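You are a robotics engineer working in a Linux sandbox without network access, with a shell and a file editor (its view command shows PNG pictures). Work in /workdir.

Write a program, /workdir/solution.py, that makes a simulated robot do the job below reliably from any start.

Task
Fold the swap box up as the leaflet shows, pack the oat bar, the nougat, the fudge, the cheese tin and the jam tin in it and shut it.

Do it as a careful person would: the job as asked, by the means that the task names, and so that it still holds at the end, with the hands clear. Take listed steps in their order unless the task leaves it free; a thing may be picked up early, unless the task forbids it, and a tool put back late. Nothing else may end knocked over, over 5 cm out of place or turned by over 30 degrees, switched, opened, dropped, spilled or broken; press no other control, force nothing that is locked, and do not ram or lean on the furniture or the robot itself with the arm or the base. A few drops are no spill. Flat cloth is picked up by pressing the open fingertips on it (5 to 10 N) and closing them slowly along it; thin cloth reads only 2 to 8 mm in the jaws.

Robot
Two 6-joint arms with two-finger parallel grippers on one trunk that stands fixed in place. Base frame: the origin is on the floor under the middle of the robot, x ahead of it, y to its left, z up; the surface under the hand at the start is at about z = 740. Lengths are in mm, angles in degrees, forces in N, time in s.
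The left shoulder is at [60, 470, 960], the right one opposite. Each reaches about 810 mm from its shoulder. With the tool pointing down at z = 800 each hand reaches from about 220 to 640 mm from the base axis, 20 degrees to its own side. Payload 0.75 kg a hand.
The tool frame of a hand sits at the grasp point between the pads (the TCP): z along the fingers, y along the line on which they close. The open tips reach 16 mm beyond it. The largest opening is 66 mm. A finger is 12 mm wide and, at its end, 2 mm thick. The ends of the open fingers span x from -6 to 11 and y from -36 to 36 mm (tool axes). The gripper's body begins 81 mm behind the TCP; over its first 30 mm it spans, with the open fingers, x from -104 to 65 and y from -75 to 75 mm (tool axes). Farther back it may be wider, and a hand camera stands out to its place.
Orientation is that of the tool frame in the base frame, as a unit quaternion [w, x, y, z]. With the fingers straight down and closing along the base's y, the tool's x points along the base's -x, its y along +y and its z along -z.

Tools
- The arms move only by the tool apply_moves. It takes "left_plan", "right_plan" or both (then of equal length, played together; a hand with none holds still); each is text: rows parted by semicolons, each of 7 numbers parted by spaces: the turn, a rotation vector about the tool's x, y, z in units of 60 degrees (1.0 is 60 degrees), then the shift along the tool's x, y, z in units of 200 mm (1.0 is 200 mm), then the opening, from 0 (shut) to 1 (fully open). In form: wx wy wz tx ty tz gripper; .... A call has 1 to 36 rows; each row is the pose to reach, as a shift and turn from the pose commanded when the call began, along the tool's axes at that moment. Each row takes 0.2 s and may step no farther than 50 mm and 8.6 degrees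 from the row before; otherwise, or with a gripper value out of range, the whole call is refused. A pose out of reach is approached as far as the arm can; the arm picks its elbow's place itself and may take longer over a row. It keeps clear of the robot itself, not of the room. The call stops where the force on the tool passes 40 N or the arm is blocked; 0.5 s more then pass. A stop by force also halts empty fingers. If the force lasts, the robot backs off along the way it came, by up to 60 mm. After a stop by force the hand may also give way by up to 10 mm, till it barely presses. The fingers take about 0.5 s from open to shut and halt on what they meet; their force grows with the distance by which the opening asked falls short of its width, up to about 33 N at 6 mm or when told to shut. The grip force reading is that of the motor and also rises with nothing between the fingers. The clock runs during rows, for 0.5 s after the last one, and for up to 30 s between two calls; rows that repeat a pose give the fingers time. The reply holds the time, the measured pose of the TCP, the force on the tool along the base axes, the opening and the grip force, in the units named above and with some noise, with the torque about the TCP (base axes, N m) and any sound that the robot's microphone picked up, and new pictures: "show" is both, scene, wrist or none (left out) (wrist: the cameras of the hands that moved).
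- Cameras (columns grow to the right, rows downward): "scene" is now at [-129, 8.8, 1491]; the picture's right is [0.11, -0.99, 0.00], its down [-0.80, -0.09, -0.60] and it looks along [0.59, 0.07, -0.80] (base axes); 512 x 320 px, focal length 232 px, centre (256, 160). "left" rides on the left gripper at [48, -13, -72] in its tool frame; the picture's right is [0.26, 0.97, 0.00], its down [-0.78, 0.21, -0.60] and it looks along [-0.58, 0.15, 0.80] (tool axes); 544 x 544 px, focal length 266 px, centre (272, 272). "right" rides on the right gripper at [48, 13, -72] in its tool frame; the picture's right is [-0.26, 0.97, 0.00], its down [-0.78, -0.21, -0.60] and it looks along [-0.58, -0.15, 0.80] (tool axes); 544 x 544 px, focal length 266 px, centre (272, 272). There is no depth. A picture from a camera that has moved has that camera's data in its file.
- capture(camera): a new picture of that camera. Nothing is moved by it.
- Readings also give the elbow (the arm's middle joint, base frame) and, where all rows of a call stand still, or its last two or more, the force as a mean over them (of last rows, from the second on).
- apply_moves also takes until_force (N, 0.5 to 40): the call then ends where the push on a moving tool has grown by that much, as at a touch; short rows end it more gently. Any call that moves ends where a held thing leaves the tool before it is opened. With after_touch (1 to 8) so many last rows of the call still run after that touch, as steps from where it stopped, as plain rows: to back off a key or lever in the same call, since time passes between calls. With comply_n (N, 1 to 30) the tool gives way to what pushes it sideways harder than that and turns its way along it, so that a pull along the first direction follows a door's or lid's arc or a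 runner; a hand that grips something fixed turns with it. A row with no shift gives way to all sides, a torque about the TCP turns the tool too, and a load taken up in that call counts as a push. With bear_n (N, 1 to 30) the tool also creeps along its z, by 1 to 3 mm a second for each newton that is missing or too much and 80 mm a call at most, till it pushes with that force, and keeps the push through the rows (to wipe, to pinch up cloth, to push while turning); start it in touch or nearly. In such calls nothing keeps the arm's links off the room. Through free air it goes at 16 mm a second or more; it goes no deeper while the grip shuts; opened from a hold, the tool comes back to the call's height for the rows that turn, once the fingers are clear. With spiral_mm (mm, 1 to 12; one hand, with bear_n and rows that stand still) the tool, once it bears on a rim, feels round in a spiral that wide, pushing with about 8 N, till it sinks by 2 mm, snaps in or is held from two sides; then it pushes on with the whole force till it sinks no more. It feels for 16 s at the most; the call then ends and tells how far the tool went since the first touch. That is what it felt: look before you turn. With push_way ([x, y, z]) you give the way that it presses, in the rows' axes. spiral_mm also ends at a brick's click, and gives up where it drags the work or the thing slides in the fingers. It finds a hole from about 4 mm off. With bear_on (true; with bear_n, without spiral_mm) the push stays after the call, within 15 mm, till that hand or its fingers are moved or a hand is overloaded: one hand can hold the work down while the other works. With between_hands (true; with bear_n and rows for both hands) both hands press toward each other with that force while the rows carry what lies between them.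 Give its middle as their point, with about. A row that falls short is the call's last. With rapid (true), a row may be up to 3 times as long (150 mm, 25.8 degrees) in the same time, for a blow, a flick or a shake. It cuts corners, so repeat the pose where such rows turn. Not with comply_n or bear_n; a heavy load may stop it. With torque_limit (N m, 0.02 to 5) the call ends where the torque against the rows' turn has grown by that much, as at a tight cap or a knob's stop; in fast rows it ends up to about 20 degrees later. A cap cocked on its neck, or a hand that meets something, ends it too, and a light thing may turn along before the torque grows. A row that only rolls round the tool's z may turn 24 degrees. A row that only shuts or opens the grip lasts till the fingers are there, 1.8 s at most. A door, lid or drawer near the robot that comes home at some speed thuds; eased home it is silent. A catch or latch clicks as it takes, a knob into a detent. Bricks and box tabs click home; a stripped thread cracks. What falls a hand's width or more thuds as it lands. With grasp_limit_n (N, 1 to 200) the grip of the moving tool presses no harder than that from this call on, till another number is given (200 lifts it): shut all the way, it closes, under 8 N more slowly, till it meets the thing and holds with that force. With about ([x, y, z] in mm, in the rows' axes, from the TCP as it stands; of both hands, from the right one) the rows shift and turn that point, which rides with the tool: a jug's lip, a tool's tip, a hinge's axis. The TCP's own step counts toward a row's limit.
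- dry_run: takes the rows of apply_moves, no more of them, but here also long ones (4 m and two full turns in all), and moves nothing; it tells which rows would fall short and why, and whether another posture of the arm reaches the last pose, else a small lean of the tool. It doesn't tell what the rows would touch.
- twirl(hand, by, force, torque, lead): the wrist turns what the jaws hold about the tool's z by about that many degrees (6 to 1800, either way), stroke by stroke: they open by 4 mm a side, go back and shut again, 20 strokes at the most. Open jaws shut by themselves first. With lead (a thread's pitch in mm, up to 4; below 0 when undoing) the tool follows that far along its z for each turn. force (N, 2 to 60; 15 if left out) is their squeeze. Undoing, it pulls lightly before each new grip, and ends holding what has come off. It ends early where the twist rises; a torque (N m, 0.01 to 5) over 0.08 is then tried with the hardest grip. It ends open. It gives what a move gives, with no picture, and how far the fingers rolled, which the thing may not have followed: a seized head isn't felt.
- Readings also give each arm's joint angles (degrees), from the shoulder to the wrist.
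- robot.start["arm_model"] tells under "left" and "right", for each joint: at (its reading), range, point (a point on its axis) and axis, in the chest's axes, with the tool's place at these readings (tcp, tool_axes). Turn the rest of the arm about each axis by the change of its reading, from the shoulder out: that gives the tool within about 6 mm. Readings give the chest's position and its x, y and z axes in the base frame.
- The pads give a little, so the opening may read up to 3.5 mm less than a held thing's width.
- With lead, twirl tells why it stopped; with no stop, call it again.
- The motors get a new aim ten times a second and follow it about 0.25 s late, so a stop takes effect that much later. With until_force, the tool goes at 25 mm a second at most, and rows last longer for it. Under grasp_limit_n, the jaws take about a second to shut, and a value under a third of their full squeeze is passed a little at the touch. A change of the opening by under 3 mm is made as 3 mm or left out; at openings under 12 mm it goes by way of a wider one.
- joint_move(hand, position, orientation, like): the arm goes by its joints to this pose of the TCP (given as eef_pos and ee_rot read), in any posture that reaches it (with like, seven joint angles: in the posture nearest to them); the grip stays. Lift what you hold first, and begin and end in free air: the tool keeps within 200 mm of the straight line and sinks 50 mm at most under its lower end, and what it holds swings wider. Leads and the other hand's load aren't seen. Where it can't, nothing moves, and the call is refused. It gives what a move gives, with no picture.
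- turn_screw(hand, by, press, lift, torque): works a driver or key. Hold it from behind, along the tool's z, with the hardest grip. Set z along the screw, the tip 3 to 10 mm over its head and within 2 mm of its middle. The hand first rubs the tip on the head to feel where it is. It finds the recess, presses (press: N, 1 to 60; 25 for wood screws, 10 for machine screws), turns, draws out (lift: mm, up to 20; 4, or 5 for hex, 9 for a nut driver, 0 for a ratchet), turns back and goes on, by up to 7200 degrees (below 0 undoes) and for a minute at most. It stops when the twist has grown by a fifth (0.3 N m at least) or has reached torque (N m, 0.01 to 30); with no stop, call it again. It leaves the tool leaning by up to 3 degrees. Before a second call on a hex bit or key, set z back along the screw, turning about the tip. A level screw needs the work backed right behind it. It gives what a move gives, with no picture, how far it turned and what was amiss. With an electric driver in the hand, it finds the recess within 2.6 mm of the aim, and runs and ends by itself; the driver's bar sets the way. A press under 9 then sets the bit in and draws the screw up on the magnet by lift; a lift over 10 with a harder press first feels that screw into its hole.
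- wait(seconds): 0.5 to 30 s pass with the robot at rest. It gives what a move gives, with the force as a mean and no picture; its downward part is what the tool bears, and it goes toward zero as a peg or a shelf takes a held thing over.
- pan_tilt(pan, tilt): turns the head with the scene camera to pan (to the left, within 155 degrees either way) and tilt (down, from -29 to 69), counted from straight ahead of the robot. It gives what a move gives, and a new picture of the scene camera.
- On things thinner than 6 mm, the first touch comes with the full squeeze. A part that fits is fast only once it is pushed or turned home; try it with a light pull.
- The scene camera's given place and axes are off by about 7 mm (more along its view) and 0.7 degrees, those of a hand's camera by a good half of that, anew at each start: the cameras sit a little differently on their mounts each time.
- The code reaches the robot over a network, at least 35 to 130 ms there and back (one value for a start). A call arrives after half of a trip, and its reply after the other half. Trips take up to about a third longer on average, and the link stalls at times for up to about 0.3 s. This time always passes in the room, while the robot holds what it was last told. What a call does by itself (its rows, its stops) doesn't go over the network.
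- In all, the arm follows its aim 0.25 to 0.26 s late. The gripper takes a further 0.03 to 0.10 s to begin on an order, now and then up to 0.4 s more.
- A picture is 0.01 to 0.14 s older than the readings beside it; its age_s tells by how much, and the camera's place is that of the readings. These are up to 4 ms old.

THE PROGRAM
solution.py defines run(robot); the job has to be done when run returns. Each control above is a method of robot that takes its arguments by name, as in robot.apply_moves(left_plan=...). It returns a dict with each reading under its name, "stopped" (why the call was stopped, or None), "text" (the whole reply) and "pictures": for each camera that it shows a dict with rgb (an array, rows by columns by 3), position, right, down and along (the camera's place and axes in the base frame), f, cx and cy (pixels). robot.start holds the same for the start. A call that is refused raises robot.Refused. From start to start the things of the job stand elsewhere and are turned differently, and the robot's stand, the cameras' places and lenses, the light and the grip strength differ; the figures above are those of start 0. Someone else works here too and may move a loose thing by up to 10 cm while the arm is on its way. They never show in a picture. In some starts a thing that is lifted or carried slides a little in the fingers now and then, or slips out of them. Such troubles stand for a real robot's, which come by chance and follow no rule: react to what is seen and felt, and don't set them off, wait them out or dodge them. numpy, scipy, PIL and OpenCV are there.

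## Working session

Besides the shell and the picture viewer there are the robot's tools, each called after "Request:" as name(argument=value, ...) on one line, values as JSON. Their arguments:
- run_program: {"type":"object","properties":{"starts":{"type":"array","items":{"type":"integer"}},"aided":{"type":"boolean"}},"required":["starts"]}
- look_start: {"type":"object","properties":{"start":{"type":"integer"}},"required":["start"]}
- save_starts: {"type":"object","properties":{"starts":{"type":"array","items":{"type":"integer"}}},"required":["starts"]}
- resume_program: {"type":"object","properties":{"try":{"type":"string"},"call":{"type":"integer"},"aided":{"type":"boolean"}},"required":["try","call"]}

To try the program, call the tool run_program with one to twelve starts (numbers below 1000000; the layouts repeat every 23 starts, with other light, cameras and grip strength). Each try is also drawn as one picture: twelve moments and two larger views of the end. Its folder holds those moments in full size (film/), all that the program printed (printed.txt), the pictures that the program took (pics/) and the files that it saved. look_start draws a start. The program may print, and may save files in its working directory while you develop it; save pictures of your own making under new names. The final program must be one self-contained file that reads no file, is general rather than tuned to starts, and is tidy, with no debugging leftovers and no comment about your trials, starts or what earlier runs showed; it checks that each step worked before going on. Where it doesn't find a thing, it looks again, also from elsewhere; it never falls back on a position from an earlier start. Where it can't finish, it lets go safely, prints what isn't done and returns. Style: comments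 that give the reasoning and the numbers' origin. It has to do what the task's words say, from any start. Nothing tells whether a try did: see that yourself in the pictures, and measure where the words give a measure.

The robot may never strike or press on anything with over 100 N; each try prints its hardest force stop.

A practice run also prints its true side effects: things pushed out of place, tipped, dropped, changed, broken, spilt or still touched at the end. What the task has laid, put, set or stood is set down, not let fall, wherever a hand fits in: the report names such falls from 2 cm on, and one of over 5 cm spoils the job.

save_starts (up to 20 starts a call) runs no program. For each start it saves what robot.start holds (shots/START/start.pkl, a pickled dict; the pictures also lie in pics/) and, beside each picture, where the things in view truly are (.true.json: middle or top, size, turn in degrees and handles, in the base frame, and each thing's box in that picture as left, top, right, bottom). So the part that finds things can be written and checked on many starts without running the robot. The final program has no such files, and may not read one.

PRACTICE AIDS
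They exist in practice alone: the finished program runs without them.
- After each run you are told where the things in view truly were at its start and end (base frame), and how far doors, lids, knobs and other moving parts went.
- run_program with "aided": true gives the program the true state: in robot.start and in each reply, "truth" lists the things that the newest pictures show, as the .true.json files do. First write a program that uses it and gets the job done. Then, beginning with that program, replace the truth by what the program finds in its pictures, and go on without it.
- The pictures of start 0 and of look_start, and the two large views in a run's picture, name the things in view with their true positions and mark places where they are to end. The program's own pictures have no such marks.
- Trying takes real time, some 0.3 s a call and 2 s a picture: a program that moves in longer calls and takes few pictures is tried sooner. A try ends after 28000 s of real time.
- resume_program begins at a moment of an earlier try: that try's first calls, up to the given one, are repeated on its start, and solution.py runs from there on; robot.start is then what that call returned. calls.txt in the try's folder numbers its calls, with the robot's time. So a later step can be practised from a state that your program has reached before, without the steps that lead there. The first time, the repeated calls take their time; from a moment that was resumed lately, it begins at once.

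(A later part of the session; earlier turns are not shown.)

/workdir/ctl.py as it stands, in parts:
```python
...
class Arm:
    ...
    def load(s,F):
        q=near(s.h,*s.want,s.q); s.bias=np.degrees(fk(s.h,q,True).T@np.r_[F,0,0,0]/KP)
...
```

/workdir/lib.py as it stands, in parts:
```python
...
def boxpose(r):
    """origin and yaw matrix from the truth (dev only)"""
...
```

Request:
run_program(starts=[0], aided=true)

```text
start 0: the program crashed; ended at 91 s after 55 calls; force stops 0; side effects: swap box is still touched; swap box right side is still touched; picture: runs/026_start0/film.png
truly, at the start (base frame, mm): swap box middle [438.0, 59.0, 741.0], turned 7.0 degrees; oat bar middle [308.0, -228.0, 749.0], turned -107.0 degrees; swap box inside top [438.0, 61.0, 743.0], turned 7.0 degrees; nougat middle [391.0, -214.0, 749.0], turned -106.0 degrees; fudge middle [455.0, -247.0, 748.0], turned -93.0 degrees; cheese tin middle [252.0, -349.0, 749.0], turned -81.0 degrees; jam tin middle [475.0, -328.0, 749.0], turned -88.0 degrees; swap box left side middle [313.0, 44.0, 741.0], turned to 0.0 degrees (shut 90.0, open 0.0); swap box left front ear middle [327.0, -73.0, 741.0], turned to -0.0 degrees (shut 90.0, open 0.0); swap box front wall middle [452.0, -56.0, 741.0], turned to -0.0 degrees (shut 90.0, open 0.0); swap box wall top middle [455.0, -84.0, 741.0], turned to -0.0 degrees (shut 90.0, open 0.0); swap box left back ear middle [299.0, 159.0, 741.0], turned to 0.0 degrees (shut 90.0, open 0.0); swap box inner wall middle [459.0, -111.0, 741.0], turned to 0.0 degrees (shut 90.0, open 0.0); swap box back wall middle [424.0, 175.0, 741.0], turned to -0.0 degrees (shut 90.0, open 0.0); swap box right side middle [563.0, 74.0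, 741.0], turned to 0.0 degrees (shut 90.0, open 0.0); swap box right front ear middle [577.0, -42.0, 741.0], turned to -0.0 degrees (shut 90.0, open 0.0)
truly, at the end (base frame, mm): swap box middle [400.0, 97.0, 741.0], turned 5.0 degrees; oat bar middle [308.0, -228.0, 749.0], turned -107.0 degrees; swap box inside top [400.0, 98.0, 743.0], turned 5.0 degrees; nougat middle [391.0, -214.0, 749.0], turned -106.0 degrees; fudge middle [455.0, -247.0, 748.0], turned -93.0 degrees; cheese tin middle [252.0, -349.0, 749.0], turned -81.0 degrees; jam tin middle [475.0, -328.0, 749.0], turned -88.0 degrees; swap box front wall middle [409.0, -19.0, 742.0], turned to 0.3 degrees (shut 90.0, open 0.0); swap box right side middle [526.0, 107.0, 741.0], turned to -0.1 degrees (shut 90.0, open 0.0); swap box wall top middle [412.0, -47.0, 742.0], turned to -0.0 degrees (shut 90.0, open 0.0); swap box right back ear middle [516.0, 222.0, 742.0], turned to 1.3 degrees (shut 90.0, open 0.0); swap box inner wall middle [414.0, -74.0, 742.0], turned to -0.0 degrees (shut 90.0, open 0.0); swap box left front ear middle [300.0, -29.0, 765.0], turned to -0.2 degrees (shut 90.0, open 0.0); swap box left side middle [291.0, 88.0, 765.0], turned to 71.0 degrees (shut 90.0, open 0.0); swap box right front ear middle [535.0, -10.0, 742.0], turned to 0.6 degrees (shut 90.0, open 0.0); swap box back wall middle [391.0, 213.0, 741.0], turned to 0.0 degrees (shut 90.0, open 0.0)
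truly, parts that move: swap box left side turns from 90 (shut) to 0 (open) degrees: 0 at the start, 0 to 140.2 on the way, 71 at the end; swap box left front ear turns from 90 (shut) to 0 (open) degrees: -0 at the start, -9.1 to 0.2 on the way, -0.2 at the end; swap box front wall turns from 90 (shut) to 0 (open) degrees: -0 at the start, -0 to 0.3 on the way, 0.3 at the end; swap box wall top turns from 90 (shut) to 0 (open) degrees: -0 at the start, -0 to -0 on the way, -0 at the end; swap box left back ear turns from 90 (shut) to 0 (open) degrees: 0 at the start, -9.1 to 0.6 on the way, -0.2 at the end; swap box inner wall turns from 90 (shut) to 0 (open) degrees: 0 at the start, 0 to 0 on the way, -0 at the end; swap box back wall turns from 90 (shut) to 0 (open) degrees: -0 at the start, -0 to 0.1 on the way, 0 at the end; swap box right side turns from 90 (shut) to 0 (open) degrees: 0 at the start, -0.1 to 0.2 on the way, -0.1 at the end
28 pinch zA4.2 zB1.9 A[-1.5  4.2] B[46.7  3.2] e[-0.   0.2  0.4] F[-4  4 16] w48 box[402, 97, 741]y2t0
#30 rolled e[ 2.8  1.1 -3.2] F[-3  3  4] w23 box[401, 97, 741]y2t0 Ls=8
#31 free e[-0.7 -0.6 -0.5] F[ 5 -7 -4] w66 box[406, 95, 741]y3t0 Ls=7
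#34 pinch zA4.2 zB1.9 A[0.7 4.3] B[47.1  3.1] e[-1.4  2.1  0.4] F[-4  6 14] w46 box[405, 94, 741]y3t0 Ls=8
#36 rolled e[1.2 1.9 4. ] F[-6  8 18] w46 box[405, 94, 741]y3t0 Ls=54
#37 free e[ 0.5 -1.1  0.8] F[ 4 -7 -3] w66 box[406, 94, 741]y3t0 Ls=22
  WARN right body near Lfe 4 at upright
#40 upright e[ 0.4  6.1 -2. ] F[-11   9   0] w41 box[407, 94, 742]y2t0 Ls=107
#41 over e[1.2 5.6 0.9] F[-11  10  14] w31 box[408, 94, 741]y1t0 Ls=140 Lbe=-9 Lfe=-9
#42 Ls e[1.3 1.6 0.3] F[ 6 -6 -4] w30 box[408, 94, 741]y1t0 Ls=71
LIMIT left [-32.3  66.3  34.1  -4.7  85.2  57.3]
LIMIT left [-32.3  66.7  34.1  -4.7  84.3  57.3]
LIMIT left [-32.3  67.1  34.1  -4.7  83.9  57.3]
#54 pinch zA3.6 zB1.1 A[34.4  3.7] B[34.4  3.7] e[12.1  9.7  1.1] F[ 9 -3 10] w0 box[400, 97, 741]y5t0 Rbe=1 Ls=71
LIMIT left [-32.   68.5  30.3  -0.7  81.5  57. ]
Traceback (most recent call last):
  File "solution.py", line 15, in run
    j.crease('Rs',(101.5,55),(1,0),49,146,1); j.rise(L); j.rise(R); done()
    ~~~~~~~~^^^^^^^^^^^^^^^^^^^^^^^^^^^^^^^^
  File "/workdir/job.py", line 89, in crease
    H.via([(A(dA,zA+1,a,w),None,w/66),(A(dA,zA+1,a),None,1),(None,None,1),(A(dA-22,zA+22,a),None,1),(A(-16,55,0),R0,1)],grasp_limit_n=200)
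    ~~~~~^^^^^^^^^^^^^^^^^^^^^^^^^^^^^^^^^^^^^^^^^^^^^^^^^^^^^^^^^^^^^^^^^^^^^^^^^^^^^^^^^^^^^^^^^^^^^^^^^^^^^^^^^^^^^^^^^^^^^^^^^^^^^^^^^
  File "/workdir/ctl.py", line 53, in via
    def via(s,wps,step=30,ang=6,**kw): return s.b.play({s:s.path(wps,step,ang)},**kw)
                                              ~~~~~~~~^^^^^^^^^^^^^^^^^^^^^^^^^^^^^^^
  File "/workdir/ctl.py", line 83, in play
    paths={a:a.comp(p+[p[-1]]*(n-len(p))) for a,p in paths.items()}
             ~~~~~~^^^^^^^^^^^^^^^^^^^^^^
  File "/workdir/ctl.py", line 40, in comp
    q=near(s.h,p,R,q0); s.dir=np.clip(s.dir+(q-q0)/.15,-1,1); q0=q
  File "/workdir/ctl.py", line 12, in near
    if q is None: raise RuntimeError(f'unreachable {h} {p}')
                  ^^^^^^^^^^^^^^^^^^^^^^^^^^^^^^^^^^^^^^^^^^
RuntimeError: unreachable left [576.1 152.5 759.6]
```

```bash
cd /workdir; cat > hist.py <<'E'
import sys; from lib import *
def show(run,h,a,b):
    st=pickle.load(open(run+'/state.pkl','rb'))
    for k in range(a,b+1):
        if k not in st: continue
        r=st[k]['read']; O,B=boxpose(r); p=np.array(r[h+'_eef_pos']); R=q2R(r[h+'_ee_rot']); w=r[h+'_grip_width']
        print(k,'f+',B.T@(p+R@[0,w/2,16]-O),'f-',B.T@(p+R@[0,-w/2,16]-O),'F',np.round(B.T@r[h+'_force']).astype(int),'M',np.round(B.T@r[h+'_moment']*100).astype(int),'w',w,r[h+'_grip_force'],tr(r))
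if __name__=='__main__':
    import glob
    show(glob.glob('runs/%03d_*'%int(sys.argv[1]))[0] if sys.argv[1].isdigit() else sys.argv[1],{'l':'left','r':'right'}[sys.argv[2]],int(sys.argv[3]),int(sys.argv[4]))
E
python3 hist.py 26 l 26 30;python3 hist.py 26 l 50 54
```

```text
26 f+ [-157.5   56.1    2.7] f- [-91.6  55.8   4.3] F [-4  6  4] M [21  5 -4] w 65.9 0.1 box[402, 98, 741]y2t0
27 f+ [-157.    55.3    2.2] f- [-91.1  55.3   4. ] F [-5  8 10] M [-15 -47   2] w 65.9 0.2 box[402, 98, 741]y2t0
28 f+ [-148.3   55.3    3.2] f- [-100.1   54.6    4.2] F [-4  4 16] M [ 11 -37 -11] w 48.2 17.4 box[402, 97, 741]y2t0
29 f+ [-142.8   55.1   27.6] f- [-102.3   54.5    5.5] F [-5  8 19] M [ -4 -62  -3] w 46.1 18.0 box[402, 97, 741]y2t0 Ls=30
30 f+ [-122.4   56.1   23.9] f- [-105.6   56.     7.6] F [-3  3  4] M [ -4 -29   5] w 23.4 0.0 box[401, 97, 741]y2t0 Ls=8
50 f+ [157.3  54.8   0.9] f- [92.5 54.6 10.3] F [-14   9   4] M [14 16  2] w 65.5 0.1 box[408, 94, 741]y1t0 Ls=71
51 f+ [157.9  54.8   1.1] f- [93.7 53.9 10.2] F [-8  6 10] M [27  8 12] w 64.8 0.1 box[408, 94, 741]y1t0 Ls=71
52 f+ [154.   54.9   1.7] f- [88.2 54.6  3.9] F [ 3 -2  8] M [-1 42 -1] w 65.9 0.3 box[408, 94, 741]y1t0 Ls=71
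53 f+ [153.9  54.9   1.7] f- [88.1 54.6  3.9] F [-10   7  14] M [-11  32   1] w 65.9 0.4 box[408, 94, 741]y1t0 Ls=71
54 f+ [147.3  54.    3.7] f- [147.3  54.    3.7] F [ 9 -3 10] M [ 7 -3 -8] w 0.0 12.4 box[400, 97, 741]y5t0 Rbe=1 Ls=71
```

```bash
cd /workdir && ls && cat solution.py && wc -l *.py
```

```text
__pycache__
ctl.py
fake.py
geo.py
hist.py
job.py
lib.py
model.py
mont.py
pics
resume.txt
runs
shots
solution.py
start0
vis.py
import sys,os; sys.path.insert(0,'/workdir')
from job import *
def run(robot):
    j=Job(robot); L,R=j.L,j.R
    def stage(k):
        if j.m.get('done',0)>=k: return False
        j.k=k; return True
    def done(): j.m['done']=j.k; j.b.save(); print('== stage',j.k,'ends at call',j.b.n)
    if stage(1):
        L.jump([380,260,930],DOWN)
        j.drag((392,100),0,(0,-70),(0,190)); done()
    if stage(2):
        j.see(['scene']); j.hold(R,0,-66,40,45)
        j.crease('Ls',(-101.5,55),(-1,0),49,146,1)
        j.crease('Rs',(101.5,55),(1,0),49,146,1); j.rise(L); j.rise(R); done()
  108 ctl.py
   52 fake.py
   16 geo.py
   10 hist.py
  106 job.py
  120 lib.py
   32 model.py
   14 mont.py
   15 solution.py
   24 vis.py
  497 total
```

```bash
cd /workdir && cat lib.py ctl.py job.py
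```

```text
import numpy as np, cv2, pickle
from scipy.spatial.transform import Rotation as Rot
np.set_printoptions(precision=1,suppress=True,linewidth=200)
def q2R(q): return Rot.from_quat([q[1],q[2],q[3],q[0]]).as_matrix()
def R2q(R):
    q=Rot.from_matrix(R).as_quat(); return [q[3],q[0],q[1],q[2]]
def unit(v): v=np.array(v,float); return v/np.linalg.norm(v)
def rot(ax,deg): return Rot.from_rotvec(unit(ax)*np.radians(deg)).as_matrix()
def frame(z,y):
    z=unit(z); y=np.array(y,float); y=unit(y-z*(y@z)); return np.c_[np.cross(y,z),y,z]
DOWN=frame([0,0,-1],[0,1,0])
class Bot:
    def __init__(s,robot):
        s.r=robot; s.last=robot.start
        s.cmd={h:[s.pos(h),s.R(h)] for h in('left','right')}
        s.grip={h:min(1,s.last[h+'_grip_width']/66) for h in('left','right')}
    def pos(s,h): return np.array(s.last[h+'_eef_pos'],float)
    def R(s,h): return q2R(s.last[h+'_ee_rot'])
    def F(s,h): return np.array(s.last[h+'_force'],float)
    def rows(s,h,path):
        p0,R0=s.cmd[h]; out=[]
        for p,R,g in path:
            w=np.degrees(Rot.from_matrix(R0.T@R).as_rotvec())/60; t=R0.T@(p-p0)/200
            out.append(' '.join('%.5f'%v for v in [*w,*t,g]))
        return ';'.join(out)
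    def interp(s,h,wps,step=40,ang=8,n=None):
        p0,R0=s.cmd[h]; g0=s.grip[h]; path=[]
        for p,R,g in wps:
            p=p0 if p is None else np.array(p,float); R=R0 if R is None else R; g=g0 if g is None else g
            rv=Rot.from_matrix(R0.T@R).as_rotvec()
            k=n or max(1,int(np.ceil(max(np.linalg.norm(p-p0)/step,np.degrees(np.linalg.norm(rv))/ang))))
            for i in range(1,k+1): path.append((p0+(p-p0)*i/k,R0@Rot.from_rotvec(rv*i/k).as_matrix(),g))
            p0,R0,g0=p,R,g
        return path
    def play(s,paths,show=None,**kw):
        n=max(len(p) for p in paths.values())
        paths={h:p+[p[-1]]*(n-len(p)) for h,p in paths.items()}
        for a in range(0,n,36):
            args={h+'_plan':s.rows(h,p[a:a+36]) for h,p in paths.items()}
            if show and a+36>=n: args['show']=show
            s.last=s.r.apply_moves(**args,**kw)
            for h,p in paths.items():
                e=p[a:a+36][-1]; s.cmd[h]=[e[0],e[1]]; s.grip[h]=e[2]
            if s.last['stopped']:
                print('STOPPED',s.last['stopped'])
                for h in paths: s.cmd[h]=[s.pos(h),s.R(h)]
                break
        return s.last
    def go(s,h,p=None,R=None,g=None,step=40,ang=8,**kw):
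        return s.play({h:s.interp(h,[(p,R,g)],step,ang)},**kw)
    def rep(s,h,tag=''):
        print(tag,h,'t',s.last['t'],'pos',s.pos(h),'err',s.pos(h)-s.cmd[h][0],'rerr',np.degrees(Rot.from_matrix(s.R(h)@s.cmd[h][1].T).as_rotvec()),'F',s.F(h),'w',s.last[h+'_grip_width'],s.last[h+'_grip_force'],'J',s.last[h+'_joint angles'])
def camR(h,look,up):
    """tool orientation so the hand camera looks along `look` with picture-up toward `up`"""
    sg=1 if h=='left' else -1
    C=np.c_[[0.26*sg,0.97,0],[-0.78,0.21*sg,-0.6],[-0.58,0.15*sg,0.8]]
    U,_,V=np.linalg.svd(C); C=U@V
    a=unit(look); d=-np.array(up,float); d=unit(d-a*(a@d))
    return np.c_[np.cross(d,a),d,a]@C.T
def campos(h): return np.array([48,-13 if h=='left' else 13,-72.])
SIDE={'left':1,'right':-1}
L1,L2,L3,OFF=305.94,300.,200.,11.31
def ik(h,p,R,flip=False):
    """joint angles (deg): yaw(left +), shoulder, elbow, roll, pitch, twist; None if out of reach"""
    w=np.array(p)-R[:,2]*L3-[60,470*SIDE[h],960]
    r=np.hypot(w[0],w[1]); az=np.arctan2(w[1],w[0]); d=np.hypot(r,w[2])
    if d>L1+L2-.5 or d<60: return None
    a=np.arccos((L1**2+d*d-L2**2)/(2*L1*d)); up=np.arctan2(w[2],r)+a
    j2=90-np.degrees(up)-OFF
    el=np.degrees(np.arctan2(w[2]-L1*np.sin(up),r-L1*np.cos(up))); j4=90-j2-el
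    B=rot([0,0,1],np.degrees(az))@rot([0,1,0],-el)
    M=B.T@R@np.array([[0,0,-1],[0,1,0],[1,0,0]])@rot([1,0,0],0)
    M=B.T@np.c_[R[:,2],R[:,1],-R[:,0]]
    j5,j6,j7=Rot.from_matrix(M).as_euler('XYX',degrees=True)
    if flip: j5,j6,j7=(j5+360)%360-180,-j6,(j7+360)%360-180
    return np.array([np.degrees(az),j2,j4,j5,j6,j7])
def margin(h,p,R):
    j=ik(h,p,R)
    if j is None: return -99
    return min(65-j[1],j[2]-14,120-j[4],170-abs(j[5]))

def extra(r):
    return ' | '.join(l for l in r['text'].split('\n') if not l.startswith(('t:','left_','right_','chest','head','left joints','right joints','stops so')))
SH={'left side':'Ls','right side':'Rs','left front ear':'Lfe','right front ear':'Rfe','left back ear':'Lbe','right back ear':'Rbe','front wall':'fw','wall top':'wt','inner wall':'iw','back wall':'bw','lid':'lid','lid flap':'flap','left lid wing':'Lw','right lid wing':'Rw'}
def tr(r):
    o=[]
    for t in r.get('truth') or []:
        n=t['name']
        if n=='swap box': o.insert(0,f"box{[int(v) for v in t['centre']]}y{t['yaw']:.0f}t{t['tilt']:.0f}")
        elif n[9:] in SH and 'now' in t and abs(t["now"])>.7: o.append(f"{SH[n[9:]]}={t[chr(110)+chr(111)+chr(119)]:.0f}")
    return ' '.join(o)
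def tipto(tip,R,g=0,f=0):
    """TCP for a fingertip at tip: f=+-1 picks a finger of the open hand"""
    return np.array(tip,float)-R@np.array([0,f*33*g,16.])
def fk(h,q,jac=False):
    S=np.array([60,470*SIDE[h],960.]); B0=rot([0,0,1],q[0]); a=np.radians(q[1]+OFF)
    E=S+B0@np.array([np.sin(a),0,np.cos(a)])*L1
    B=B0@rot([0,1,0],q[1]+q[2]-90); Wp=E+B[:,0]*L2
    B5=B@rot([1,0,0],q[3]); M=B5@rot([0,1,0],q[4])@rot([1,0,0],q[5])
    R=np.c_[-M[:,2],M[:,1],M[:,0]]; p=Wp+R[:,2]*L3
    if not jac: return p,R
    ax=[np.array([0,0,1.]),B0[:,1],B0[:,1],B[:,0],B5[:,1],R[:,2]]; pt=[S,S,E,Wp,Wp,Wp]
    return np.array([np.r_[np.cross(x,p-o)/1000,x] for x,o in zip(ax,pt)]).T
def boxpose(r):
    """origin and yaw matrix from the truth (dev only)"""
    T={t['name']:t for t in r['truth']}; t=T['swap box']
    c=np.array(t['centre'][:2]); yaw=t['yaw']
    P={'left side':(-101.5,0),'right side':(101.5,0),'front wall':(0,-91.5),'back wall':(0,91.5)}
    A=[(0,0)];Bq=[c]
    for k,v in P.items():
        if 'swap box '+k in T: A.append(v); Bq.append(T['swap box '+k]['pivot'][:2])
    if len(A)>2:
        A=np.array(A,float);Bq=np.array(Bq,float); a=A-A.mean(0); q=Bq-Bq.mean(0)
        y2=np.degrees(np.arctan2((a[:,0]*q[:,1]-a[:,1]*q[:,0]).sum(),(a*q).sum())); yaw=np.clip(y2,yaw-.5,yaw+.5)
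        c=Bq.mean(0)-rot([0,0,1],yaw)[:2,:2]@A.mean(0)
    return np.r_[c,740.],rot([0,0,1],yaw)
def hinge(r,k):
    for t in r.get('truth') or []:
        if SH.get(t['name'][9:])==k: return t['now']
    return np.nan
from lib import *
LAG_UP=np.array([-.13,.25,-.04,-.23,-.24,-.23]); LAG_DN=np.array([.12,1.68,.92,.23,.27,.25])
KP=np.array([60,400,400,90,150,60.])
def lag(q,d):
    re=np.sin(np.radians(q[1]+OFF))*1.02; rw=np.sin(np.radians(q[1]+q[2]))
    up=LAG_UP.copy(); dn=LAG_DN.copy(); up[1]=.2+.1*re; dn[1]=.07+1.35*re+1.13*rw; dn[2]=.07+.9*rw
    return (up+dn)/2+(up-dn)/2*d
def near(h,p,R,q0):
    best=None
    for f in (False,True):
        q=ik(h,p,R,f)
        if q is None: raise RuntimeError(f'unreachable {h} {p}')
        q[[3,5]]+=360*np.round((q0[[3,5]]-q[[3,5]])/360)
        if best is None or np.abs(q-q0).sum()<np.abs(best-q0).sum(): best=q
    return best
class Arm:
    def __init__(s,bot,h):
        s.b=bot; s.h=h; s.want=(s.p,s.R); s.cmd=(s.p,s.R); s.g=min(1,bot.last[h+'_grip_width']/66); s.dir=np.zeros(6); s.bias=np.zeros(6)
    p=property(lambda s:np.array(s.b.last[s.h+'_eef_pos'],float))
    R=property(lambda s:q2R(s.b.last[s.h+'_ee_rot']))
    F=property(lambda s:np.array(s.b.last[s.h+'_force'],float))
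    w=property(lambda s:s.b.last[s.h+'_grip_width'])
    tip=property(lambda s:s.p+s.R[:,2]*16)
    @property
    def q(s):
        j=s.b.last[s.h+'_joint angles']; k=-SIDE[s.h]
        return near(s.h,s.p,s.R,np.array([k*j[0],j[1],j[3],k*j[4],j[5],k*j[6]]))
    def path(s,wps,step=30,ang=6):
        p0,R0=s.want; g0=s.g; out=[]
        for p,R,g in wps:
            p=p0 if p is None else np.array(p,float); R=R0 if R is None else R; g=g0 if g is None else g
            rv=Rot.from_matrix(R0.T@R).as_rotvec()
            k=max(1,int(np.ceil(max(np.linalg.norm(p-p0)/step,np.degrees(np.linalg.norm(rv))/ang))))
            out+=[(p0+(p-p0)*i/k,R0@Rot.from_rotvec(rv*i/k).as_matrix(),g) for i in range(1,k+1)]
            p0,R0,g0=p,R,g
        return out
    def comp(s,path):
        q0=near(s.h,*s.want,s.q); out=[]; pc,Rc=s.cmd
        for p,R,g in path:
            q=near(s.h,p,R,q0); s.dir=np.clip(s.dir+(q-q0)/.15,-1,1); q0=q
            qc=q-lag(q,s.dir)+s.bias
            if qc[1]>65 or qc[2]<13 or abs(qc[5])>170 or abs(qc[3])>170 or qc[4]>121: print('LIMIT',s.h,qc)
            out.append((*fk(s.h,qc),g))
        s.want=path[-1][:2]; s.g=path[-1][2]
        return out
    def jump(s,p,R,flip=False):
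        q=ik(s.h,p,R,flip); s.dir=np.sign(q-s.q); s.bias=np.zeros(6)
        pc,Rc=fk(s.h,q-lag(q,s.dir)); k=-SIDE[s.h]
        s.b.last=s.b.r.joint_move(hand=s.h,position=list(pc),orientation=R2q(Rc),like=[k*q[0],q[1],0,q[2],k*q[3],q[4],k*q[5]])
        s.want=(np.array(p,float),R); s.cmd=(pc,Rc)
        if extra(s.b.last): print('  !',extra(s.b.last))
    def go(s,p=None,R=None,g=None,step=30,ang=6,**kw): return s.b.play({s:s.path([(p,R,g)],step,ang)},**kw)
    def via(s,wps,step=30,ang=6,**kw): return s.b.play({s:s.path(wps,step,ang)},**kw)
    def load(s,F):
        q=near(s.h,*s.want,s.q); s.bias=np.degrees(fk(s.h,q,True).T@np.r_[F,0,0,0]/KP)
    def by(s,d,**kw): return s.go(s.want[0]+d,**kw)
    def rep(s,tag=''):
        print(f"{tag} {s.h[0]} #{s.b.n} tip{s.tip} e{s.p-s.want[0]} F{s.F} w{s.w} {tr(s.b.last)}")
class Bot2:
    def __init__(s,robot):
        s.n=0
        class Count:
            def __getattr__(_,k):
                f=getattr(robot,k)
                def g(**kw):
                    r=f(**kw); s.n+=k not in('capture','dry_run'); return r
                return g
        s.r=Count(); s.last=robot.start; s.L=Arm(s,'left'); s.Rt=Arm(s,'right')
        import glob,os
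        s.resumed=False
        if robot.start['t']>0:
            st=pickle.load(open(open('/workdir/resume.txt').read().strip()+'/state.pkl','rb'))
            k=min(st,key=lambda k:abs(st[k]['t']-robot.start['t'])); s.n=k; s.resumed=True
            for a in (s.L,s.Rt): a.want,a.cmd,a.g,a.dir,a.bias=st[k][a.h]
            s.hist={i:v for i,v in st.items() if i<=k}; s.mem=st[k]['mem']
        else: s.hist={}; s.mem={}
    def save(s):
        import copy
        s.hist[s.n]=copy.deepcopy({'t':s.last['t'],'mem':s.mem,'read':{k:v for k,v in s.last.items() if k not in('pictures','text')},**{a.h:(a.want,a.cmd,a.g,a.dir,a.bias) for a in(s.L,s.Rt)}})
        pickle.dump(s.hist,open('state.pkl','wb'))
    def play(s,paths,show=None,**kw):
        n=max(len(p) for p in paths.values())
        paths={a:a.comp(p+[p[-1]]*(n-len(p))) for a,p in paths.items()}
        prev={a:a.cmd for a in paths}; fine={a:[] for a in paths}
        for i in range(n):
            rv={a:Rot.from_matrix(prev[a][1].T@p[i][1]).as_rotvec() for a,p in paths.items()}
            m=int(max(max(np.linalg.norm(p[i][0]-prev[a][0])/48,np.degrees(np.linalg.norm(rv[a]))/8.3) for a,p in paths.items()))+1
            for a,p in paths.items():
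                fine[a]+=[(prev[a][0]+(p[i][0]-prev[a][0])*k/m,prev[a][1]@Rot.from_rotvec(rv[a]*k/m).as_matrix(),p[i][2]) for k in range(1,m+1)]; prev[a]=p[i][:2]
        paths=fine; n=len(fine[a])
        for i in range(0,n,36):
            args={}
            for a,p in paths.items():
                p0,R0=a.cmd
                args[a.h+'_plan']=';'.join(' '.join('%.5f'%v for v in [*np.degrees(Rot.from_matrix(R0.T@R).as_rotvec())/60,*R0.T@(pp-p0)/200,g]) for pp,R,g in p[i:i+36])
                a.cmd=p[i:i+36][-1][:2]
            if show and i+36>=n: args['show']=show
            s.last=s.r.apply_moves(**args,**kw)
            if extra(s.last): print('  !',s.n,extra(s.last))
            if s.last['stopped']:
                for a in paths: a.cmd=a.want=(a.p,a.R)
                break
        s.save()
        return s.last
    def snap(s,*cams):
        for c in cams: r=s.r.capture(camera=c)
        if 'truth' in r: s.last['truth']=r['truth']
        return r
from ctl import *
import model,geo
Z=np.array([0,0,1.])
class Fail(Exception): pass
def kz(a):
    J=fk(a.h,near(a.h,*a.want,a.q),True)[2]; return 1/(J*J/KP).sum()/1000
def lean(h,p,tilt,roll=0):
    """tool leaning away from its shoulder"""
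    r=unit([p[0]-60,p[1]-470*SIDE[h],0]); t=np.radians(tilt)
    return frame(r*np.sin(t)-Z*np.cos(t),np.cross(Z,r))@rot(Z,roll)
class Job:
    def __init__(s,robot):
        s.b=Bot2(robot); s.L,s.R=s.b.L,s.b.Rt; s.m=s.b.mem; s.fake=hasattr(type(robot),'fake'); s.ang=s.m.setdefault('ang',{})
        s.O,s.B=s.m.get('pose') or boxpose(s.b.last)
    def W(s,u,v,z): return s.O+s.B@np.array([u,v,z],float)
    def D(s,u,v,z=0): return s.B@np.array([u,v,z],float)
    def loc(s,p): return s.B.T@(p-s.O)
    def see(s,snap=None):
        if s.fake: return
        if snap: s.b.snap(*snap)
        for k in model.PANELS:
            a=hinge(s.b.last,k)
            if a==a: s.ang[k]=a
        if any(t['name']=='swap box' for t in s.b.last['truth']): s.O,s.B=boxpose(s.b.last)
        s.m['pose']=(s.O,s.B)
    def rep(s,tag,a=None):
        s.see(); o=''
        if a: o=f"e{s.B.T@(a.p-a.want[0])} F{np.round(s.B.T@a.F).astype(int)} w{a.w:.0f}"
        C=model.cloud(s.ang)
        for x in (s.L,s.R):
            P,r=geo.spheres(x.h,x.p,x.R,x.w/66); P=(P[10:]-s.O)@s.B
            for k,c in C.items():
                d=(np.linalg.norm(P[:,None]-c[None],axis=2)-r[10:,None]).min()
                if d<6: print(f'  WARN {x.h} body near {k} {d:.0f} at {tag}')
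        if not s.fake: print(f'#{s.b.n} {tag} {o} {tr(s.b.last)}')
    def touch(s,a,depth=18,force=0):
        """step down till the hand stops following"""
        step=np.clip(7/kz(a),1.5,4)
        for i in range(int(depth/step)+1):
            z=a.p[2]; a.by([0,0,-step])
            if z-a.p[2]<.4*step and a.p[2]-a.want[0][2]>.4*step or s.fake and i*step>5: break
        else: raise Fail('no touch')
        a.want=(np.r_[a.want[0][:2],a.p[2]],a.want[1])
        if force: a.load([0,0,-force]); a.go()
    def rise(s,a,z=110):
        a.bias=a.bias*0; a.go(np.r_[a.want[0][:2],740+z])
    def reach(s,a,p,R,g,z=110):
        """over the top to p"""
        top=np.r_[p[:2],max(p[2],740+z)]
        if a.want[0][2]<740+z-15: s.rise(a,z)
        if np.abs(ik(a.h,top,R)-a.q).max()>40: a.jump(top,R); a.via([(None,None,g),(p,R,g)])
        else: a.via([(top,R,g),(p,R,g)])
    def hold(s,a,u,v,tilt=30,roll=0,force=20):
        R=lean(a.h,s.W(u,v,0),tilt,roll)
        s.reach(a,tipto(s.W(u,v,13),R),R,0); s.touch(a,force=force)
    def drag(s,O1,yaw1,pr,pl,tr_=30):
        s.hold(s.R,*pr,tr_,force=10); s.hold(s.L,*pl,15,force=10); s.see()
        O0=s.O; y0=np.degrees(np.arctan2(s.B[1,0],s.B[0,0])); O1=np.r_[O1,740.]
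        n=int(max(np.linalg.norm(O1-O0)/12,abs(yaw1-y0)/3))+1; paths={}
        for a in(s.L,s.R):
            p,R=a.want; tip=p+R[:,2]*16; l=s.loc(tip)
            paths[a]=[(O0+(O1-O0)*k/n+rot(Z,y0+(yaw1-y0)*k/n)@l-R[:,2]*16,R,0) for k in range(1,n+1)]
            d=paths[a][-1][0]-p; a.load(d/max(10,np.linalg.norm(d))*3.5-Z*10)
        s.b.play(paths); s.rep('dragged',s.R)
        if s.fake: s.O,s.B=O1,rot(Z,yaw1)
        for a in(s.L,s.R): a.bias=a.bias*0
        s.b.play({a:a.path([(a.p+Z*25,None,None),(a.p+Z*100,None,None)]) for a in(s.L,s.R)})
    def crease(s,name,h,n,length,goal,f,holder=None):
        """lift a panel off the table and fold it over. h: point on the hinge, n: outward; f: finger (+-1) that is outermost"""
        H=s.L; n=s.D(*n); ax=np.cross(n,Z); R0=frame(-Z,n*f); RR=lambda a:rot(ax,a)@R0
        for attempt in range(3):
            h0=s.W(*h,0)
            def A(d,z,a,w=66): return tipto(h0+n*d+Z*z,RR(a),w/66,-f)
            def tip(k): t=H.p+H.R@[0,k*f*H.w/2,16]-h0; return t@n,t[2]
            a0=-(66-length)/2-2
            if attempt==0:
                s.reach(H,A(a0,11,3),RR(3),1); s.touch(H); zA=tip(-1)[1]
                H.via([(A(a0,zA+6,3),None,1),(A(a0,zA+10,-8),RR(-8),1)]); s.touch(H); zB=tip(1)[1]
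                t0=np.degrees(np.arcsin((zB+.6-zA)/66))
            H.via([(H.want[0]+Z*8,None,1),(A(a0,zA+8,t0),RR(t0),1),(A(a0,zA,t0),None,1)],step=8); H.load(-Z*9); H.go()
            H.via([(None,None,0)]*4,grasp_limit_n=21); s.rep(f'pinch zA{zA:.1f} zB{zB:.1f} A{np.array(tip(-1))} B{np.array(tip(1))}',H)
            w=H.w if not s.fake else length-4; dA=tip(-1)[0] if not s.fake else 1; ok=length-9<w<length+8
            if ok:
                H.load(-Z*13)
                H.via([(A(dA,zA-2,a,w),RR(a),0) for a in range(4,29,4)],grasp_limit_n=21)
                H.via([(A(dA,zA-2,a,w),RR(a),0) for a in range(32,45,4)],grasp_limit_n=14); s.rep('rolled',H)
                ok=H.w>length-10 or s.fake; dA=tip(-1)[0] if ok and not s.fake else dA
            H.bias=H.bias*0; a=44 if w>length-9 else t0
            H.via([(A(dA,zA+1,a,w),None,w/66),(A(dA,zA+1,a),None,1),(None,None,1),(A(dA-22,zA+22,a),None,1),(A(-16,55,0),R0,1)],grasp_limit_n=200)
            s.rep('free',H)
            if ok: break
        else: raise Fail(name)
        # sweep
        d0=dA-1 if not holder else dA-1
        def Bf(d,z,w=66): return tipto(h0+n*d+Z*(z+zB),R0,w/66,f),R0,w/66
        def arc(th,r,w=66): t=np.radians(th); return Bf(d0+r*np.cos(t)+1.5*np.sin(t),1.5+r*np.sin(t)-1.5*np.cos(t),w)
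        k=length/49
        H.via([Bf(length+13,45),Bf(length+13,4)])
        s.R.load(n*5-Z*22); s.R.go()
        H.load(-n*5); H.via([Bf(d0+45*k,8*k),Bf(d0+35*k,22*k),Bf(d0+22*k,30*k),arc(75,35*k),arc(90,35*k,55),arc(110,37*k,40)],step=8); s.rep('upright',H)
        H.load(-n*4-Z*7); H.via([arc(t,38*k,30) for t in np.linspace(120,min(goal,150),4)],step=8); s.rep('over',H)
        if goal>150: H.load(-Z*20); H.via([arc(t,38*k,30) for t in np.linspace(155,goal,3)],step=8); s.rep('flat',H)
        H.bias=H.bias*0; s.R.load(-Z*20)
        s.b.play({H:H.path([arc(t,38*k,30) for t in np.linspace(goal,70,6)]+[Bf(d0+30,65,30)],step=15),s.R:s.R.path([(None,None,None)])})
        if s.fake: s.ang[name]=.59*(goal-16)
        s.rep(name,H)
```

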